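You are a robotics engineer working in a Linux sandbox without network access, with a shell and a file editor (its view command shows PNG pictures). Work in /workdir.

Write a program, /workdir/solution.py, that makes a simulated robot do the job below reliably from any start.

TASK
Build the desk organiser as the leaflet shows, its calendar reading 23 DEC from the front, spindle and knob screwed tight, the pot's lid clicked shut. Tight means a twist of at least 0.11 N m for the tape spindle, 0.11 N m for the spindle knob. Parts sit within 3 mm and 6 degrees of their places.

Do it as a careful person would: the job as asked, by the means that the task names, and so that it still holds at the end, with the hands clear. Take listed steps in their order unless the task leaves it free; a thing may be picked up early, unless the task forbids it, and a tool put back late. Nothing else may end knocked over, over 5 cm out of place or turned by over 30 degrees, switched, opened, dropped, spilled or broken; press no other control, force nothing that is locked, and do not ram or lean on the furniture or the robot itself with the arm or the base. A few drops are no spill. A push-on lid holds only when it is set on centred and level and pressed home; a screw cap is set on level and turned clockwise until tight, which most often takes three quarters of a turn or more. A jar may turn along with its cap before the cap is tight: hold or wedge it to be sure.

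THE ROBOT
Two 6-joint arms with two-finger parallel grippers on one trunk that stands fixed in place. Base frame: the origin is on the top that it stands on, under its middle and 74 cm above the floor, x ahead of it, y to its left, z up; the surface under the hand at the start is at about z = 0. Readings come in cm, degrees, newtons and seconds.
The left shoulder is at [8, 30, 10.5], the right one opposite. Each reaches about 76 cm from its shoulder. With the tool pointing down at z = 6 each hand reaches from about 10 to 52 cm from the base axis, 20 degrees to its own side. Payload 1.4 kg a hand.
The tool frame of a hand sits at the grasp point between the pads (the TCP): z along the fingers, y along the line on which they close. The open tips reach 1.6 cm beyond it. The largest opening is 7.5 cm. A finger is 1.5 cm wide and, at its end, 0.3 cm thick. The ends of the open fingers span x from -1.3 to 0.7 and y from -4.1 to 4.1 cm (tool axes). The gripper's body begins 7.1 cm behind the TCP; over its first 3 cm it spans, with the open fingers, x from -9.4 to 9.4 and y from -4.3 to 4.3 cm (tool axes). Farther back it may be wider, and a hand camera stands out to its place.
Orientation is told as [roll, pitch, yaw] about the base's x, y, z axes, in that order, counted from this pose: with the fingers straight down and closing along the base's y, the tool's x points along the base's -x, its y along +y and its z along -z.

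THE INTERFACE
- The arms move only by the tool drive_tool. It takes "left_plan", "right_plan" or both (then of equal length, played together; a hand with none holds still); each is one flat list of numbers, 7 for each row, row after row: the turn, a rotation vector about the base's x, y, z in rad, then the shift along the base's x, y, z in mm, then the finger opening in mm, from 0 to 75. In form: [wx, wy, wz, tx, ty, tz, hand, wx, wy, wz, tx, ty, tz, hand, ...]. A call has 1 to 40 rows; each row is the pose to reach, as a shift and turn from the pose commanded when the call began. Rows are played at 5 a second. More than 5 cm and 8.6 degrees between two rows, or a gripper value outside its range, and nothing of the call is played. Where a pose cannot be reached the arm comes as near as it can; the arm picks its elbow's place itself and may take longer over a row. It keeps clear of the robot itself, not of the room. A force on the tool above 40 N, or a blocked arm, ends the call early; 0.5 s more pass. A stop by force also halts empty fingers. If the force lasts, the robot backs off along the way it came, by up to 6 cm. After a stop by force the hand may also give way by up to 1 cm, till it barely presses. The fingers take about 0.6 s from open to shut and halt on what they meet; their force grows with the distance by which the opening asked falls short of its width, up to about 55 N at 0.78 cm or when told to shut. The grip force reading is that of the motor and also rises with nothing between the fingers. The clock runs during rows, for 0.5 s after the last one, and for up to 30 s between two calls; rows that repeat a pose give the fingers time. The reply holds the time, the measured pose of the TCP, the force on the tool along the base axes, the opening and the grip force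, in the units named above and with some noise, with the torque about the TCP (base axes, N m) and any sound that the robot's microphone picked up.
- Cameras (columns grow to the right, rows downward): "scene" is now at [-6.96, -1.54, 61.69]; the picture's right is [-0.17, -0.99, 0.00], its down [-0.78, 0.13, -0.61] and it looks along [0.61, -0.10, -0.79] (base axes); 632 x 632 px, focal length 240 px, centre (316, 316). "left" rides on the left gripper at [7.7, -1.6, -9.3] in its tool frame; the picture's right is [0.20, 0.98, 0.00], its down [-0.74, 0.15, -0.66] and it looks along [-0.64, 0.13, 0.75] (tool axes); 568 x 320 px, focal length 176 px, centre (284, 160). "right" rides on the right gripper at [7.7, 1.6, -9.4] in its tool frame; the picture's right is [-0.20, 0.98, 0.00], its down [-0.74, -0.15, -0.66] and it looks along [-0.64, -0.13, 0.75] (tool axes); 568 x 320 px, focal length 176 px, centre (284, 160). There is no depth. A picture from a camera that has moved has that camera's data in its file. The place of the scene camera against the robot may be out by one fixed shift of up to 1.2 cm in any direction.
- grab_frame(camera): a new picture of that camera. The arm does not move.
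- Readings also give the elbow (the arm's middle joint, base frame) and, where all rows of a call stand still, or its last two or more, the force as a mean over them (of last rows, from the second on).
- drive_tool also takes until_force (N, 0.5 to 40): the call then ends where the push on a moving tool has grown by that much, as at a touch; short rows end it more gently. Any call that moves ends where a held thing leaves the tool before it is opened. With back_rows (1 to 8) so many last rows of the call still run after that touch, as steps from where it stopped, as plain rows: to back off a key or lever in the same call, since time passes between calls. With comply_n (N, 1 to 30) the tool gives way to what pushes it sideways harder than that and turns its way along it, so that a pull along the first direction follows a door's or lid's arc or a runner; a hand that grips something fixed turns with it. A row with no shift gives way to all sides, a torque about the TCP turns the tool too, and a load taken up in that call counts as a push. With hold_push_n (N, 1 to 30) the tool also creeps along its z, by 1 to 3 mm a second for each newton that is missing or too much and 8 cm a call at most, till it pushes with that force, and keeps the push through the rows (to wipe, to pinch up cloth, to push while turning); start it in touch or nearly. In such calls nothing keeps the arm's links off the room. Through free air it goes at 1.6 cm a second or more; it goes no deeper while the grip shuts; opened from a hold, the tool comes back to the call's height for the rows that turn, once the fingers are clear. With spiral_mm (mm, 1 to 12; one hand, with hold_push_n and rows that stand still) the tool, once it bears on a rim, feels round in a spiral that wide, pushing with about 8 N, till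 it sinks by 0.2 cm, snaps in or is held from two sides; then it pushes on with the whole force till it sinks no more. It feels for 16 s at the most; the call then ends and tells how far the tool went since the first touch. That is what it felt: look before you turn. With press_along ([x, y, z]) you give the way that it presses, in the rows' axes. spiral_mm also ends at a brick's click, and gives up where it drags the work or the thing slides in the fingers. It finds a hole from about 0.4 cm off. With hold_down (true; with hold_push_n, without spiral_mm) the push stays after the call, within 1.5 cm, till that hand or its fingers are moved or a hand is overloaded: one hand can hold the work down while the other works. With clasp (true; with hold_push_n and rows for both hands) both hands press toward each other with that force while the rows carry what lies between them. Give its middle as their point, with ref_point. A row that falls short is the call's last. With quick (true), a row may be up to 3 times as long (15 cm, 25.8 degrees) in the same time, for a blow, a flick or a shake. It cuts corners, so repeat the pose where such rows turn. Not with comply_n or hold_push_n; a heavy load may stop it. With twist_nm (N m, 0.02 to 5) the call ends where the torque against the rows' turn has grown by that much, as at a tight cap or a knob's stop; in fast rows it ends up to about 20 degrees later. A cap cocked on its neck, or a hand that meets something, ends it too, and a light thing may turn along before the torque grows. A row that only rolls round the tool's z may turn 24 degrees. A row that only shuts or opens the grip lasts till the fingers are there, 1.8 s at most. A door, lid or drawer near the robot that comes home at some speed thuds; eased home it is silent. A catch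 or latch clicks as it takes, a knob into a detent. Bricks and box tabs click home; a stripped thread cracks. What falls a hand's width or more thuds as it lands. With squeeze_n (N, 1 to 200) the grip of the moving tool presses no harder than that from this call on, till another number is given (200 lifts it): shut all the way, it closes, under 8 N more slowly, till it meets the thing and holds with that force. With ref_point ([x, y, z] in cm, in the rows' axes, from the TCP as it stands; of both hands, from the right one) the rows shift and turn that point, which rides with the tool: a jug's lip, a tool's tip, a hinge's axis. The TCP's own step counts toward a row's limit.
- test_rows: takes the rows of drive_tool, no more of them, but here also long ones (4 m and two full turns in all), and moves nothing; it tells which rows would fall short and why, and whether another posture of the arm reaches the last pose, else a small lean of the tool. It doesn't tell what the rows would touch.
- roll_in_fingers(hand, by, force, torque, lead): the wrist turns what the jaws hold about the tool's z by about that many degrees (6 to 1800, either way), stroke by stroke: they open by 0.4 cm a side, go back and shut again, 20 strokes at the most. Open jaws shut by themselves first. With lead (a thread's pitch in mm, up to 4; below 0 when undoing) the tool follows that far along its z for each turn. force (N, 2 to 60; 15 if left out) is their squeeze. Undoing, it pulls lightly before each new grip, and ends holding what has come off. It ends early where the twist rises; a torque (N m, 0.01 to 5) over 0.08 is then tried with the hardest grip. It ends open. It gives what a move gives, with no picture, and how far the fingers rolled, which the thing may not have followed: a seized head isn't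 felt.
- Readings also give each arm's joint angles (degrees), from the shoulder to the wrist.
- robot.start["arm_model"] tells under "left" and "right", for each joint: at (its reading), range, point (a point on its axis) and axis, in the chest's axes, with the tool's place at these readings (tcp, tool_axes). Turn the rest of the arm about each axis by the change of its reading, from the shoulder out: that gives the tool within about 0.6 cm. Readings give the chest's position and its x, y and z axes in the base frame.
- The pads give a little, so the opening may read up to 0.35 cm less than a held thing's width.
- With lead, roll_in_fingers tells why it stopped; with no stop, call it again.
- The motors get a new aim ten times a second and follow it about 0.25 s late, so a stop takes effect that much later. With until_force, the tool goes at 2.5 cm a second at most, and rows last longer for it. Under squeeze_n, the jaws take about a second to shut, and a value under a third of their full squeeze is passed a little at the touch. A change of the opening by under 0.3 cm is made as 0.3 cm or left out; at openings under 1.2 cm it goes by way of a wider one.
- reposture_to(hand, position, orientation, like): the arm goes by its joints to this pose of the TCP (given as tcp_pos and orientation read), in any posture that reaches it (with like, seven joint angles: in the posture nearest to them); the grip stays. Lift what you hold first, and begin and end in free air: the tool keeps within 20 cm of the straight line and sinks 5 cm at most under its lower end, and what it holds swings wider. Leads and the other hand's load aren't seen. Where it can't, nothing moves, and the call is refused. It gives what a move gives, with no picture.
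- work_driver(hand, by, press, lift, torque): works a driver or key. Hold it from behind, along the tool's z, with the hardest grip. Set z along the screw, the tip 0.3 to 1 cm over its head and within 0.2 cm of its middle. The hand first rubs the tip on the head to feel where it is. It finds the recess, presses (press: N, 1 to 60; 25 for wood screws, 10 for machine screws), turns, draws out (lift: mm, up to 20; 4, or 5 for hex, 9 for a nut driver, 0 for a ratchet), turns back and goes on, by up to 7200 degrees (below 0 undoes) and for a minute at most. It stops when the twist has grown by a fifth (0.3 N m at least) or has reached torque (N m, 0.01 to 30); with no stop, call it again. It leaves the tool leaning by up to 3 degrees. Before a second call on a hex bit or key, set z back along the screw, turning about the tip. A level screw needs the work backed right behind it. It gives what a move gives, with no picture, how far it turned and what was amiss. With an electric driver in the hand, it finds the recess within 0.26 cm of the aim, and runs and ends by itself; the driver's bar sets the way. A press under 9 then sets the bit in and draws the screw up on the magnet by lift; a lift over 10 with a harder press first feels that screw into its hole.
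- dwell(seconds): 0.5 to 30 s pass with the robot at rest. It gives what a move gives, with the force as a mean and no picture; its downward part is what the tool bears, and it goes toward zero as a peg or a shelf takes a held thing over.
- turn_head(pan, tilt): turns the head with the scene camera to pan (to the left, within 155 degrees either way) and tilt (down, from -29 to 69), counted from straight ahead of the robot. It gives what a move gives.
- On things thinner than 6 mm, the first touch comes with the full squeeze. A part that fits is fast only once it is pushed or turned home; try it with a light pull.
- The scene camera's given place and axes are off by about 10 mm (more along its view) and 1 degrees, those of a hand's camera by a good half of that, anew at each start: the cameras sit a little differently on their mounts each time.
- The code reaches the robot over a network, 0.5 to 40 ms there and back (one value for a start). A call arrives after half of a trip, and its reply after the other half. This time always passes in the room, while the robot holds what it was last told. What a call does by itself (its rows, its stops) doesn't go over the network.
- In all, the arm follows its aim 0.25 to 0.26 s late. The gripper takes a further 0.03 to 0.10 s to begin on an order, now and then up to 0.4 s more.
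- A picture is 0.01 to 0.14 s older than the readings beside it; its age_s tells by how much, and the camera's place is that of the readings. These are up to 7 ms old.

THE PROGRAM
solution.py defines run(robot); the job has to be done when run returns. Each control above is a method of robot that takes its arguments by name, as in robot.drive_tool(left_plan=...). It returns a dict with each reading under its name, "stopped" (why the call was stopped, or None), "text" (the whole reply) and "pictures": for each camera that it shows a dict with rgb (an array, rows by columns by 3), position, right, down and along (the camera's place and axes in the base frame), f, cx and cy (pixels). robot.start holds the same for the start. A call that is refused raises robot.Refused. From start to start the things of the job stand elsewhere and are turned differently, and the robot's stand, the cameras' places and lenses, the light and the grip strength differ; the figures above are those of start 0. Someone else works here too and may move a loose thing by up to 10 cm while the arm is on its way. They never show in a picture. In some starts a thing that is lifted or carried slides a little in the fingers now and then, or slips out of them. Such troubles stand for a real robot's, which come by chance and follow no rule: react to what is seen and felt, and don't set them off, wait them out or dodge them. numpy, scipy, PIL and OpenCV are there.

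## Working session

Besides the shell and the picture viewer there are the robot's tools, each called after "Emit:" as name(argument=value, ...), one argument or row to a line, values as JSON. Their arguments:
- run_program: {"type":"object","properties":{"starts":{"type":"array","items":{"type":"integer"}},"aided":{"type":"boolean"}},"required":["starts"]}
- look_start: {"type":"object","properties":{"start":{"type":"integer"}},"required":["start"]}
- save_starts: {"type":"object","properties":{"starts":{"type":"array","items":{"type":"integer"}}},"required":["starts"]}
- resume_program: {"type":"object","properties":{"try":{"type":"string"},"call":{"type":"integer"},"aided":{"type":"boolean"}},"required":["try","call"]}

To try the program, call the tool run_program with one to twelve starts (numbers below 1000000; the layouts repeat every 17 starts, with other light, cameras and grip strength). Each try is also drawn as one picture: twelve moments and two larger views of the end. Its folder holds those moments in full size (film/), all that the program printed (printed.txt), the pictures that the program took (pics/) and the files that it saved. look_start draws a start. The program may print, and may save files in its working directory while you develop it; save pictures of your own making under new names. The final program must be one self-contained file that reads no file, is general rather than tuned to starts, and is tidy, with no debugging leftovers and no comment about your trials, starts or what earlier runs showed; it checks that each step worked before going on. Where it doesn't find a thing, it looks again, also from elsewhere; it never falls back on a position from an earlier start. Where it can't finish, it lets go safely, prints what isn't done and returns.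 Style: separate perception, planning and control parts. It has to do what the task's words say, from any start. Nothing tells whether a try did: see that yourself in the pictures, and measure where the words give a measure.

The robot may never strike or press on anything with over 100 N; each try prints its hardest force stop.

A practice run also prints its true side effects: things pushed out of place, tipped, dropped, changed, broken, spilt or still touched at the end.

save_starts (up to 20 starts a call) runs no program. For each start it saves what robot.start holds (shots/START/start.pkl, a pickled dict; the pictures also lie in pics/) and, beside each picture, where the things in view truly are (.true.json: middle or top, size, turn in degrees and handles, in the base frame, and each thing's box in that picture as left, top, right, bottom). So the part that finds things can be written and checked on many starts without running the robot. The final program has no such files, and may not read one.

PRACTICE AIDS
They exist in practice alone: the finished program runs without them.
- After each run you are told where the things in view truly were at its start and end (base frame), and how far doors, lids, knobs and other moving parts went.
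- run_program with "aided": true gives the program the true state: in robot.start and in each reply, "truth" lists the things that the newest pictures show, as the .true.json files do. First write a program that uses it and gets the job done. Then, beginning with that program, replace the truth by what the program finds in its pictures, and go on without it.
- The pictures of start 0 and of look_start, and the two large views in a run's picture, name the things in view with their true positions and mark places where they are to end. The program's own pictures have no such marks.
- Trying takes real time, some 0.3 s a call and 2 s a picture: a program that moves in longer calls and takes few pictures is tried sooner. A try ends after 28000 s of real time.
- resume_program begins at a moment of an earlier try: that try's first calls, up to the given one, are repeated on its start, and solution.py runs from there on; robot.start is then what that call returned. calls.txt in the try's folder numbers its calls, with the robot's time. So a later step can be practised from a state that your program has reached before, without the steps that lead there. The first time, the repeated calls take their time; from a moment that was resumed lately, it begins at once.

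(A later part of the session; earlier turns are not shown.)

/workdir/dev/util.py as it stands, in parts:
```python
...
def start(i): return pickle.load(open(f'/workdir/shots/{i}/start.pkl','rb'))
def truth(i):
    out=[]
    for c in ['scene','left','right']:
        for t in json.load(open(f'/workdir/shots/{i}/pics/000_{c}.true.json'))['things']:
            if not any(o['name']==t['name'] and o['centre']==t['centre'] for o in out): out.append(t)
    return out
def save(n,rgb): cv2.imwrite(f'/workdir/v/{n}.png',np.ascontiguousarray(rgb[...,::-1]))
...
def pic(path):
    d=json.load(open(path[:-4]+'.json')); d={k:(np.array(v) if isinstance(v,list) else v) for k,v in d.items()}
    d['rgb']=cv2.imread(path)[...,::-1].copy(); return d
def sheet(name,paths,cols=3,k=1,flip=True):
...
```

View /workdir/v/a.png

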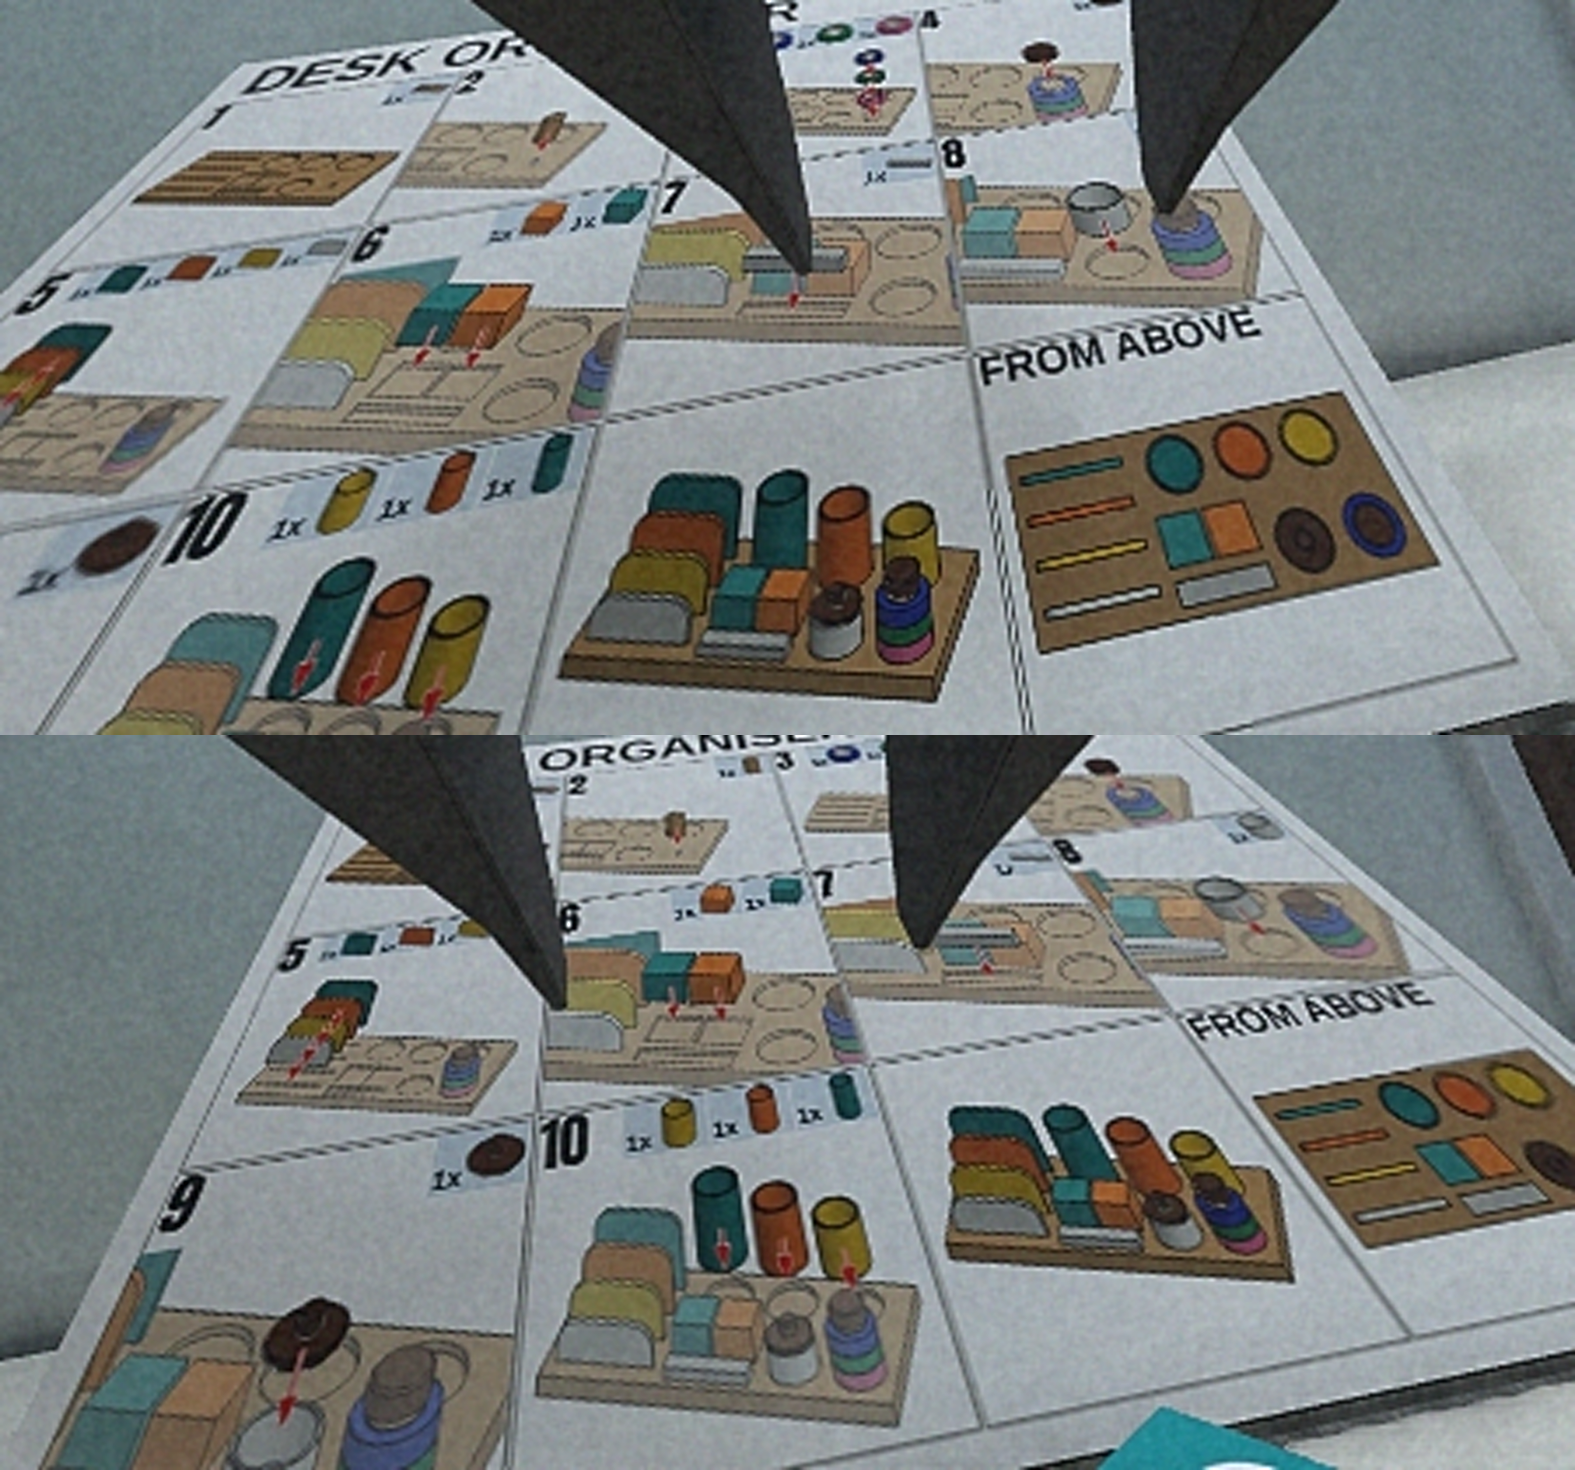

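```bash
cd /workdir
cd dev; python3 - <<'E'
from util import *
ims=[]
for i in range(17):
    p=start(i)['pictures']['scene']
    # leaflet region by projecting an upright plane
    ys=np.arange(18,-42,-1/7); ss=np.arange(36,-2,-1/7)
    Y,S=np.meshgrid(ys,ss)
    P=np.stack([48+S*.4,Y,S*.9],-1)-p['position']; d=P@p['along']
    u=p['cx']+p['f']*(P@p['right'])/d; v=p['cy']+p['f']*(P@p['down'])/d
    ims.append(cv2.remap(p['rgb'],u.astype('f4'),v.astype('f4'),cv2.INTER_CUBIC))
ims+= [ims[0]*0]*3
save('a',np.vstack([np.hstack(ims[i:i+4]) for i in range(0,20,4)]))
for i in (0,4,9):
  m=start(i)['arm_model']
  for s in ('left','right'):
    a=m[s]; P=np.array(a['point']); A=np.array(a['axis']); T=np.array(a['tcp']); X=np.array(a['tool_axes']).T
    # wrist point
    t=np.linalg.lstsq(np.c_[A[5],-A[6]],P[6]-P[5],rcond=None)[0]; W=P[5]+t[0]*A[5]
    print(s,P[0],np.linalg.norm(P[1,:2]-P[0,:2]).round(3),np.linalg.norm(P[3]-P[1]).round(3),np.linalg.norm(P[4]-P[3]).round(3),np.linalg.norm(W-P[4]).round(3),(X.T@(T-W)).round(3),(X.T@A[6]).round(4),start(i)['chest position'],a['at'],start(i)[s+'_tcp_pos'],T)
    d=P[4]-P[3]; e=P[3]-P[1]; print('   ',np.degrees(np.arctan2(np.hypot(*d[:2]),d[2]))-a['at'][1]-a['at'][3],np.degrees(np.arctan2(np.hypot(*e[:2]),e[2]))-a['at'][1], np.degrees(np.arccos(A[5]@A[6])),np.degrees(np.arccos(A[4]@A[6])))
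E
```

```text
left [ 6.   30.   -4.09] 2.0 26.402 25.216 7.405 [ 4.3980e+00 -7.0000e-03  1.6634e+01] [-0. -0. -1.] [-0.01, -0.0, 10.48] [0.4, 25.79, 0.0, 76.81, 78.51, 89.75, 0.4] [39.85, 29.66, 10.85] [39.84 29.66  0.34]
    -13.781630462207168 0.008850221260903623 90.00166043169052 89.7517268701388
right [  6.   -30.    -4.09] 2.004 26.398 25.227 7.4 [ 4.4050e+00 -8.0000e-03  1.6639e+01] [1.0000e-04 0.0000e+00 1.0001e+00] [-0.01, -0.0, 10.48] [-62.2, 21.22, 0.0, 81.22, 76.7, 90.38, -62.03] [18.81, -62.9, 11.65] [ 18.82 -62.89   1.16]
    -13.780156045233824 -0.010811025401306296 90.00116539615537 90.38250373570212
left [ 6.   30.   -4.09] 2.0 26.407 25.221 7.392 [4.4030e+00 6.0000e-03 1.6636e+01] [ 1.000e-04  0.000e+00 -9.999e-01] [0.01, -0.0, 10.49] [0.35, 25.63, 0.0, 78.52, 78.07, 89.81, 0.46] [39.31, 29.72, 10.29] [39.31 29.71 -0.21]
    -13.741084152613041 -0.005787701142828894 90.00108346319067 89.80882196366852
right [  6.   -30.    -4.09] 2.0 26.4 25.221 7.394 [4.4000e+00 5.0000e-03 1.6637e+01] [0.e+00 1.e-04 1.e+00] [0.01, -0.0, 10.49] [0.39, 26.18, 0.0, 73.95, 81.45, 89.83, 0.48] [39.76, -29.67, 11.89] [ 39.76 -29.68   1.39]
    -13.767186482425608 0.007049296348185408 90.00109091164201 89.82881829079578
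left [ 6.   30.   -4.09] 2.0 26.402 25.226 7.397 [ 4.4020e+00 -1.0000e-03  1.6629e+01] [-0.     -0.     -0.9999] [0.0, -0.0, 10.49] [0.39, 25.71, 0.0, 76.89, 78.93, 89.7, 0.39] [39.65, 29.66, 10.9] [39.63 29.65  0.4 ]
    -13.758453682274116 -0.008317989327405684 90.00198701763392 89.69738749585404
right [  6.   -30.    -4.09] 2.0 26.404 25.224 7.406 [4.398e+00 5.000e-03 1.663e+01] [0.     0.     1.0001] [0.0, -0.0, 10.49] [0.34, 26.59, 0.0, 73.82, 81.45, 89.89, 0.48] [39.82, -29.73, 11.72] [ 39.82 -29.73   1.21]
    -13.773733342488555 0.004567080916125121 90.00057467666853 89.8916444490273
```

View /workdir/v/a.png

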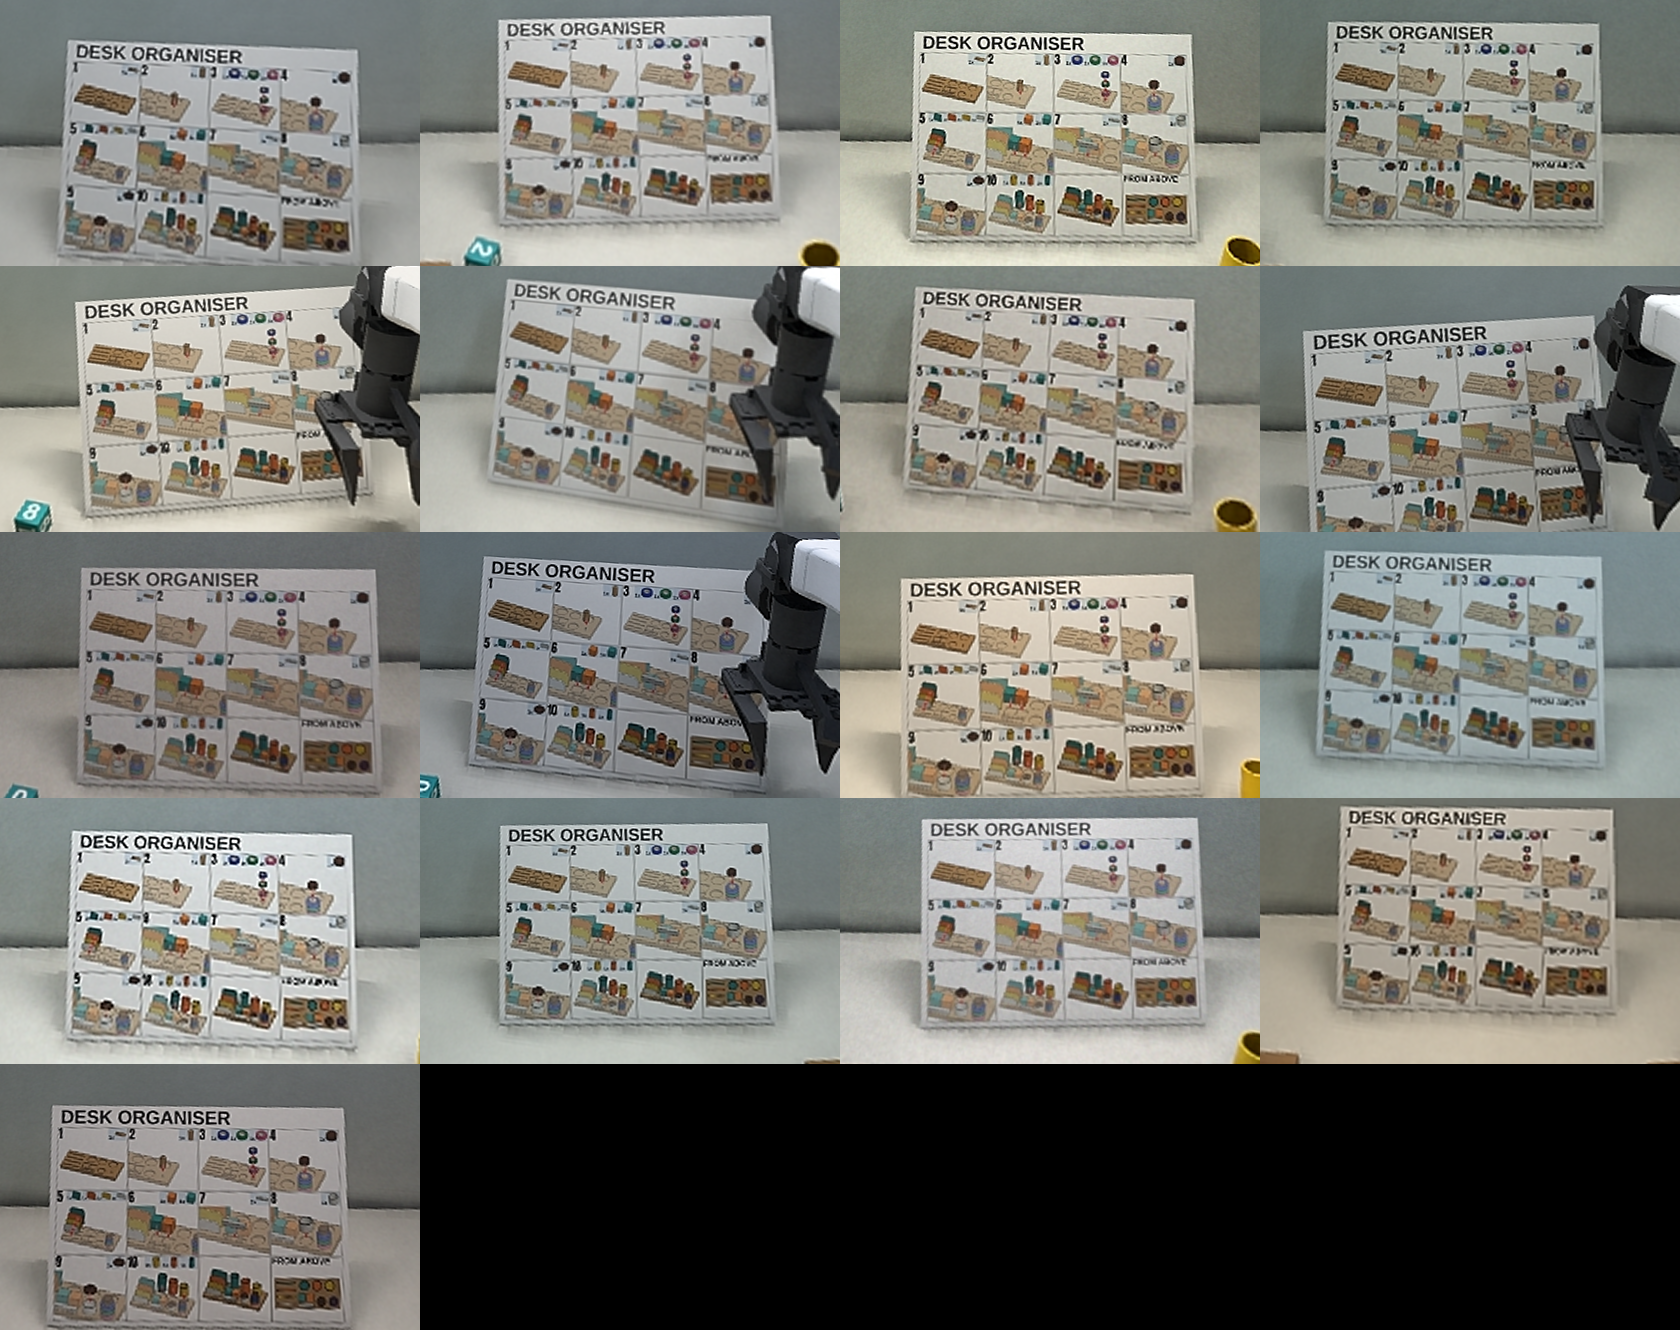

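```bash
cd /workdir; mkdir -p src exp; cat > src/10_geometry.py <<'E'
# ---------------------------------------------------------------------------
# Geometry (cm and radians; poses are 4 x 4 matrices)
# ---------------------------------------------------------------------------

DEG = math.pi / 180
X, Y, Z = np.eye(3)
TOOL_DOWN = np.diag([-1.0, 1.0, -1.0])


def unit(v):
    v = np.asarray(v, float)
    return v / np.maximum(np.linalg.norm(v, axis=-1, keepdims=True), 1e-12)


def norm(v):
    return float(np.linalg.norm(v))


def rot(vector):
    return cv2.Rodrigues(np.asarray(vector, float))[0]


def rotvec(matrix):
    return Rotation.from_matrix(matrix[:3, :3]).as_rotvec()


def rot_x(a):
    c, s = math.cos(a), math.sin(a)
    return np.array([[1, 0, 0], [0, c, -s], [0, s, c]])


def rot_y(a):
    c, s = math.cos(a), math.sin(a)
    return np.array([[c, 0, s], [0, 1, 0], [-s, 0, c]])


def rot_z(a):
    c, s = math.cos(a), math.sin(a)
    return np.array([[c, -s, 0], [s, c, 0], [0, 0, 1]])


def rot_between(a, b):
    """The shortest turn that takes direction a to direction b."""
    axis = np.cross(unit(a), unit(b))
    return rot(unit(axis) * math.atan2(norm(axis), unit(a) @ unit(b)))


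def pose(position=(0, 0, 0), rotation=None):
    t = np.eye(4)
    t[:3, 3] = position
    if rotation is not None:
        t[:3, :3] = rotation
    return t


def inverse(t):
    return pose(-t[:3, :3].T @ t[:3, 3], t[:3, :3].T)


def apply(t, points):
    return np.asarray(points, float) @ t[:3, :3].T + t[:3, 3]


def shifted(t, shift):
    return pose(t[:3, 3] + shift, t[:3, :3])


def turned(t, rotation, about):
    """Pose t turned about a point."""
    return pose(about + rotation @ (t[:3, 3] - about), rotation @ t[:3, :3])


def nudged(t, step):
    """Pose t moved by a shift and a turn, both in its own axes."""
    return t @ pose(step[:3], rot(step[3:]))


def difference(a, b):
    """The step that nudges pose a into pose b."""
    d = inverse(a) @ b
    return np.r_[d[:3, 3], rotvec(d)]


def between(a, b, share):
    return nudged(a, share * difference(a, b))


def yaw_of(t):
    return math.atan2(t[1, 0], t[0, 0])


def wrap(angle, period=2 * math.pi):
    return (angle + period / 2) % period - period / 2


def angle_between(a, b):
    return math.acos(float(np.clip(unit(a) @ unit(b), -1, 1)))


def hand_pose(position, yaw=0.0, lean=0.0):
    """A tool pose; lean swings the fingers from straight down toward the heading."""
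    return pose(position, rot_z(yaw) @ rot_y(-lean) @ TOOL_DOWN)


class Chain:
    """Kinematics of one arm: turret, shoulder, elbow, wrist pitch, wrist yaw and roll."""

    SHOULDER = np.array([2.0, 0.0, 10.49])
    UPPER, FORE, WRIST = 26.4, 25.22, 7.4
    TOOL = np.array([4.4, 0.0, 16.634])
    BEND = 13.77 * DEG
    LOW = np.array([-148, -88, 2, -88, -88, -118]) * DEG
    HIGH = np.array([148, 118, 175, 88, 88, 118]) * DEG

    def __init__(self, foot):
        self.foot = np.array([foot[0], foot[1], 0.0])

    def frames(self, q):
        """Points on the six joint axes, the axes, and the tool pose."""
        turret = rot_z(q[0])
        shoulder = self.foot + turret @ self.SHOULDER
        elbow = shoulder + turret @ rot_y(q[1]) @ Z * self.UPPER
        wrist = elbow + turret @ rot_y(q[1] + q[2] - self.BEND) @ Z * self.FORE
        pitched = turret @ rot_y(q[1] + q[2] + q[3])
        centre = wrist + pitched[:, 2] * self.WRIST
        rotation = pitched @ rot_x(q[4]) @ rot_z(q[5])
        side = turret[:, 1]
        points = np.array([self.foot, shoulder, elbow, wrist, centre, centre])
        axes = np.array([Z, side, side, side, pitched[:, 0], rotation[:, 2]])
        return points, axes, pose(centre + rotation @ self.TOOL, rotation)

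    def forward(self, q):
        return self.frames(q)[2]

    def solve(self, tool):
        """Joint angles for a tool pose, or None beyond the arm's length."""
        centre = tool[:3, 3] - tool[:3, :3] @ self.TOOL - self.foot
        turret = math.atan2(centre[1], centre[0])
        r = rot_z(-turret) @ tool[:3, :3]
        pitch = math.atan2(r[0, 2], r[2, 2]) % (2 * math.pi)
        out = math.hypot(centre[0], centre[1]) - self.SHOULDER[0] - self.WRIST * math.sin(pitch)
        up = centre[2] - self.SHOULDER[2] - self.WRIST * math.cos(pitch)
        cosine = (out ** 2 + up ** 2 - self.UPPER ** 2 - self.FORE ** 2) / (2 * self.UPPER * self.FORE)
        if abs(cosine) > 1:
            return None
        bend = math.acos(cosine)
        shoulder = math.atan2(out, up) - math.atan2(self.FORE * math.sin(bend), self.UPPER + self.FORE * cosine)
        elbow = bend + self.BEND
        return np.array([turret, shoulder, elbow, pitch - shoulder - elbow,
                         -math.asin(max(-1, min(1, r[1, 2]))), math.atan2(r[1, 0], r[1, 1])])

    def margin(self, tool):
        """How far the nearest joint is from its end; below zero when out of reach."""
        q = self.solve(tool)
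        if q is None:
            return -1.0
        return float(min((q - self.LOW).min(), (self.HIGH - q).min(), (q[2] - self.BEND - 10 * DEG) / 2))
E
cat > src/00_head.py <<'E'
import itertools
import math

import cv2
import numpy as np
from scipy import ndimage, optimize
from scipy.spatial.transform import Rotation
E
cat > exp/e1.py <<'E'
import pickle,time
def read_pose(r,s): return pose(r[s+'_tcp_pos'],Rotation.from_euler('xyz',r[s+'_orientation'],degrees=True).as_matrix()@TOOL_DOWN)
LOG=[]
class A:
    def __init__(s,robot,side):
        s.r=robot; s.side=side; s.ch=Chain(robot.start['arm_model'][side]['point'][0]); s.cmd=read_pose(robot.start,side); s.g=75; s.last=robot.start
    def rows(s,poses,**kw):
        rows=[]
        for T in poses:
            assert s.ch.margin(T)>0.5*DEG,(T,s.ch.solve(T)/DEG)
            rows+=list(rotvec(T[:3,:3]@s.cmd[:3,:3].T))+list((T[:3,3]-s.cmd[:3,3])*10)+[s.g]
        r=s.r.drive_tool(**{s.side+'_plan':[float(x) for x in rows]},**kw); s.cmd=poses[-1]; s.last=r
        if 'reach' in r['text'] or r['stopped']: print(r['text'])
        return r
    def go(s,T,tag='',look=True,hold=1):
        qa,qb=s.ch.solve(s.cmd),s.ch.solve(T); d=difference(s.cmd,T)
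        n=int(max(norm(d[:3])/3,norm(d[3:])/(6*DEG),abs(qa-qb).max()/(6*DEG)))+1
        ps=[s.ch.forward(qa+(qb-qa)*k/n) for k in range(1,n+1)]+[T]*hold
        while ps: r=s.rows(ps[:40]); ps=ps[40:]
        s.note(tag,look)
    def note(s,tag,look):
        p=s.r.grab_frame(camera=s.side)['pictures'][s.side] if look else None
        LOG.append(dict(tag=tag,side=s.side,cmd=s.cmd,r={k:v for k,v in s.last.items() if k not in('pictures','truth')},pic=p))
def run(robot):
    L=A(robot,'left'); R=A(robot,'right'); rng=np.random.default_rng(0)
    try:
        L.go(hand_pose([38,30,16],0,10*DEG),'up',False)
        R.go(shifted(R.cmd,[0,0,4]),'up',False)
        R.go(hand_pose([28,-22,16],10*DEG,5*DEG),'up',False)
        T0=hand_pose([27,-22,8],10*DEG)
        R.go(T0,'st')
        for ax in (X,Y,Z):
            for k in list(range(1,9))+list(range(7,-9,-1))+list(range(-7,1)):
                R.go(shifted(T0,ax*.1*k),'st',k%2==0,hold=0)
        for arm,ys,yaw0 in ((R,(-32,-5),15),(L,(-16,0),-55)):
            if arm is L:
                R.go(hand_pose([28,-22,16],10*DEG,5*DEG),'up',False); R.go(hand_pose([25,-55,16],-40*DEG,10*DEG),'up',False)
                L.go(hand_pose([32,0,16],-45*DEG,10*DEG),'up',False)
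            n=0
            while n<36:
                T=hand_pose([rng.uniform(22,36),rng.uniform(*ys),rng.uniform(7.5,14)],(yaw0+rng.uniform(-90,90))*DEG,rng.uniform(-10,20)*DEG)
                if n%3==0: T=nudged(T,np.r_[0,0,0,rng.uniform(-15,15)*DEG,0,0])
                if arm.ch.margin(T)<3*DEG: continue
                qa,qb=arm.ch.solve(arm.cmd),arm.ch.solve(T)
                if min(arm.ch.forward(qa+(qb-qa)*k/10)[2,3] for k in range(11))<7.4: continue
                arm.g=[75,50,30,10,0,75][n%6]
                arm.go(T,'cal'); n+=1
    finally:
        pickle.dump(LOG,open('log.pkl','wb'))
E
cat > b.sh <<'E'
#!/bin/bash
# usage: b.sh files... -> solution.py
cd /workdir; : > solution.py; first=1
for f in "$@"; do [ $first = 1 ] || printf '\n\n' >> solution.py; first=0; cat $f >> solution.py; done
python3 -m py_compile solution.py
E
chmod +x b.sh; ./b.sh src/00_head.py src/10_geometry.py exp/e1.py; python3 - <<'E'
import sys; sys.path[:0]=['/workdir','/workdir/dev']
from solution import *; from util import *
for i in (0,1):
  s=start(i)
  for side in('left','right'):
    c=Chain(s['arm_model'][side]['point'][0]); T=read_pose(s,side); q=c.solve(T); print(q/DEG,s[side+'_joint angles'],abs(c.forward(q)-T).max())
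E
```

```text
[-0.41882564 25.81711075 76.72595394 78.55544422  0.20803497 -0.41875122] [0.4, 25.8, 0.0, 76.8, 78.5, 89.8, 0.4] 1.7763568394002505e-15
[-62.2475833   21.26971731  81.14366432  76.74473504   0.33352607
 -62.04924829] [-62.2, 21.2, 0.0, 81.2, 76.7, 90.4, -62.0] 3.552713678800501e-15
[-0.44908221 25.97912623 74.47118299 81.2480717   0.21331631 -0.44888766] [0.4, 26.0, 0.0, 74.5, 81.2, 89.7, 0.4] 1.4210854715202004e-14
[-58.24196963   1.48946352 103.13939107  74.57667587   0.61550095
 -57.94710973] [-58.2, 1.6, 0.0, 103.1, 74.6, 90.6, -57.9] 7.105427357601002e-15
```

Emit:
run_program(
  starts=[2,9],
  aided=true,
)

```text
start 2: the program ran to its end; ended at 304 s after 296 calls; force stops 0; side effects: none; picture: runs/003_start2/film.png
truly, at the start (base frame, cm): organiser base middle [29.1, -16.0, 1.5], turned -92.0 degrees; letter divider middle [34.3, 31.9, 2.9], turned -94.0 degrees; letter divider middle [23.1, 32.7, 3.7], turned -94.0 degrees; letter divider middle [39.9, 31.5, 4.4], turned -94.0 degrees; letter divider middle [28.7, 32.3, 5.2], turned -94.0 degrees; pencil cup middle [42.6, -48.9, 5.3], turned -136.0 degrees; pencil cup middle [25.1, -55.4, 4.6], turned -170.0 degrees; pencil cup middle [42.3, -37.3, 3.8], turned 160.0 degrees; date cube middle [48.6, 34.5, 1.8], turned 27.0 degrees; date cube middle [30.0, 19.2, 3.4], turned -4.0 degrees; month bar middle [22.5, 19.8, 3.1], turned -94.0 degrees; clip pot middle [31.5, -39.2, 2.4], turned 90.0 degrees; tape roll middle [22.3, -66.0, 0.8], turned -159.0 degrees; tape roll middle [23.7, -40.5, 1.6], turned 90.0 degrees; tape roll middle [23.7, -48.5, 1.6], turned 90.0 degrees; clip pot lid middle [31.5, -45.4, 2.1], turned 90.0 degrees
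truly, at the end (base frame, cm): organiser base middle [29.1, -16.0, 1.5], turned -92.0 degrees; letter divider middle [34.3, 31.9, 2.9], turned -94.0 degrees; letter divider middle [23.1, 32.7, 3.7], turned -94.0 degrees; letter divider middle [28.7, 32.3, 5.2], turned -94.0 degrees; pencil cup middle [42.6, -48.9, 5.3], turned -136.0 degrees; pencil cup middle [25.1, -55.4, 4.6], turned -170.0 degrees; pencil cup middle [42.3, -37.3, 3.8], turned 160.0 degrees; date cube middle [30.0, 19.2, 3.4], turned -4.0 degrees; month bar middle [22.5, 19.8, 3.1], turned -94.0 degrees; clip pot middle [31.5, -39.2, 2.4], turned 90.0 degrees; tape roll middle [22.3, -66.0, 0.8], turned -159.0 degrees; tape roll middle [23.7, -40.5, 1.6], turned 90.0 degrees; tape roll middle [23.7, -48.5, 1.6], turned 90.0 degrees; clip pot lid middle [31.5, -45.4, 2.1], turned 90.0 degrees; tape spindle middle [31.5, -51.6, 3.8], turned 90.0 degrees; spindle knob middle [33.2, -64.8, 0.8], turned -108.0 degrees

start 9: the program crashed; ended at 1 s after 1 calls; force stops 0; side effects: none; picture: runs/003_start9/film.png
truly, at the start (base frame, cm): organiser base middle [29.3, -16.4, 1.5], turned -94.0 degrees; letter divider middle [34.3, 32.0, 2.9], turned -90.0 degrees; letter divider middle [23.1, 32.0, 3.7], turned -90.0 degrees; letter divider middle [39.9, 32.0, 4.4], turned -90.0 degrees; letter divider middle [28.7, 32.0, 5.2], turned -90.0 degrees; pencil cup middle [38.1, -65.5, 4.5], turned 124.0 degrees; pencil cup middle [29.9, -66.0, 3.8], turned 9.0 degrees; pencil cup middle [23.3, -38.4, 3.8], turned 42.0 degrees; date cube middle [42.3, 16.1, 3.4], turned -9.0 degrees; date cube middle [31.0, 19.0, 3.4], turned 0.0 degrees; month bar middle [23.5, 19.0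, 3.1], turned -90.0 degrees; clip pot middle [31.5, -39.2, 2.4], turned 90.0 degrees; tape roll middle [40.1, -52.6, 1.6], turned 170.0 degrees; tape roll middle [21.3, -64.8, 0.8], turned 155.0 degrees; tape roll middle [20.2, -49.7, 1.6], turned -116.0 degrees; clip pot lid middle [31.5, -45.4, 2.1], turned 90.0 degrees
truly, at the end (base frame, cm): organiser base middle [29.3, -16.4, 1.5], turned -94.0 degrees; letter divider middle [34.3, 32.0, 2.9], turned -90.0 degrees; letter divider middle [23.1, 32.0, 3.7], turned -90.0 degrees; letter divider middle [39.9, 32.0, 4.4], turned -90.0 degrees; letter divider middle [28.7, 32.0, 5.2], turned -90.0 degrees; pencil cup middle [38.1, -65.5, 4.5], turned 124.0 degrees; pencil cup middle [29.9, -66.0, 3.8], turned 9.0 degrees; pencil cup middle [23.3, -38.4, 3.8], turned 42.0 degrees; date cube middle [42.3, 16.1, 3.4], turned -9.0 degrees; date cube middle [31.0, 19.0, 3.4], turned 0.0 degrees; month bar middle [23.5, 19.0, 3.1], turned -90.0 degrees; clip pot middle [31.5, -39.2, 2.4], turned 90.0 degrees; tape roll middle [40.1, -52.6, 1.6], turned 170.0 degrees; tape roll middle [21.3, -64.8, 0.8], turned 155.0 degrees; tape roll middle [20.2, -49.7, 1.6], turned -116.0 degrees; clip pot lid middle [31.5, -45.4, 2.1], turned 90.0 degrees
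Traceback (most recent call last):
  File "solution.py", line 196, in run
    R.go(shifted(R.cmd,[0,0,4]),'up',False)
    ~~~~^^^^^^^^^^^^^^^^^^^^^^^^^^^^^^^^^^^
  File "solution.py", line 187, in go
    while ps: r=s.rows(ps[:40]); ps=ps[40:]
                ~~~~~~^^^^^^^^^
  File "solution.py", line 178, in rows
    assert s.ch.margin(T)>0.5*DEG,(T,s.ch.solve(T)/DEG)
           ^^^^^^^^^^^^^^^^^^^^^^
AssertionError: (array([[-9.99448694e-01,  1.80319229e-03, -3.31520312e-02,
         3.98200000e+01],
       [ 1.74436881e-03,  9.99996853e-01,  1.80319229e-03,
        -2.97300000e+01],
       [ 3.31551784e-02,  1.74436881e-03, -9.99448694e-01,
         1.57200000e+01],
       [ 0.00000000e+00,  0.00000000e+00,  0.00000000e+00,
         1.00000000e+00]]), array([ 0.34335133, 28.21336962, 62.1643363 , 91.52146387, -0.11469626,
        0.44310847]))
```

```bash
ls -la /workdir/runs /workdir/runs/*/log.pkl; df -h /workdir
```

```text
-rw-r--r-- 1 agent agent 66377601 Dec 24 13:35 /workdir/runs/003_start2/log.pkl
-rw-r--r-- 1 agent agent     2167 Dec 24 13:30 /workdir/runs/003_start9/log.pkl

/workdir/runs:
total 20
drwxr-xr-x  5 agent agent 4096 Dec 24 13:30 .
drwxr-xr-x 11 agent agent 4096 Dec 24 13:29 ..
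drwxr-xr-x  4 agent agent 4096 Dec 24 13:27 002_start0
drwxr-xr-x  4 agent agent 4096 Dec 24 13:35 003_start2
drwxr-xr-x  4 agent agent 4096 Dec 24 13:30 003_start9
Filesystem      Size  Used Avail Use% Mounted on
/dev/vda        252G  1.5G   80G   2% /
```

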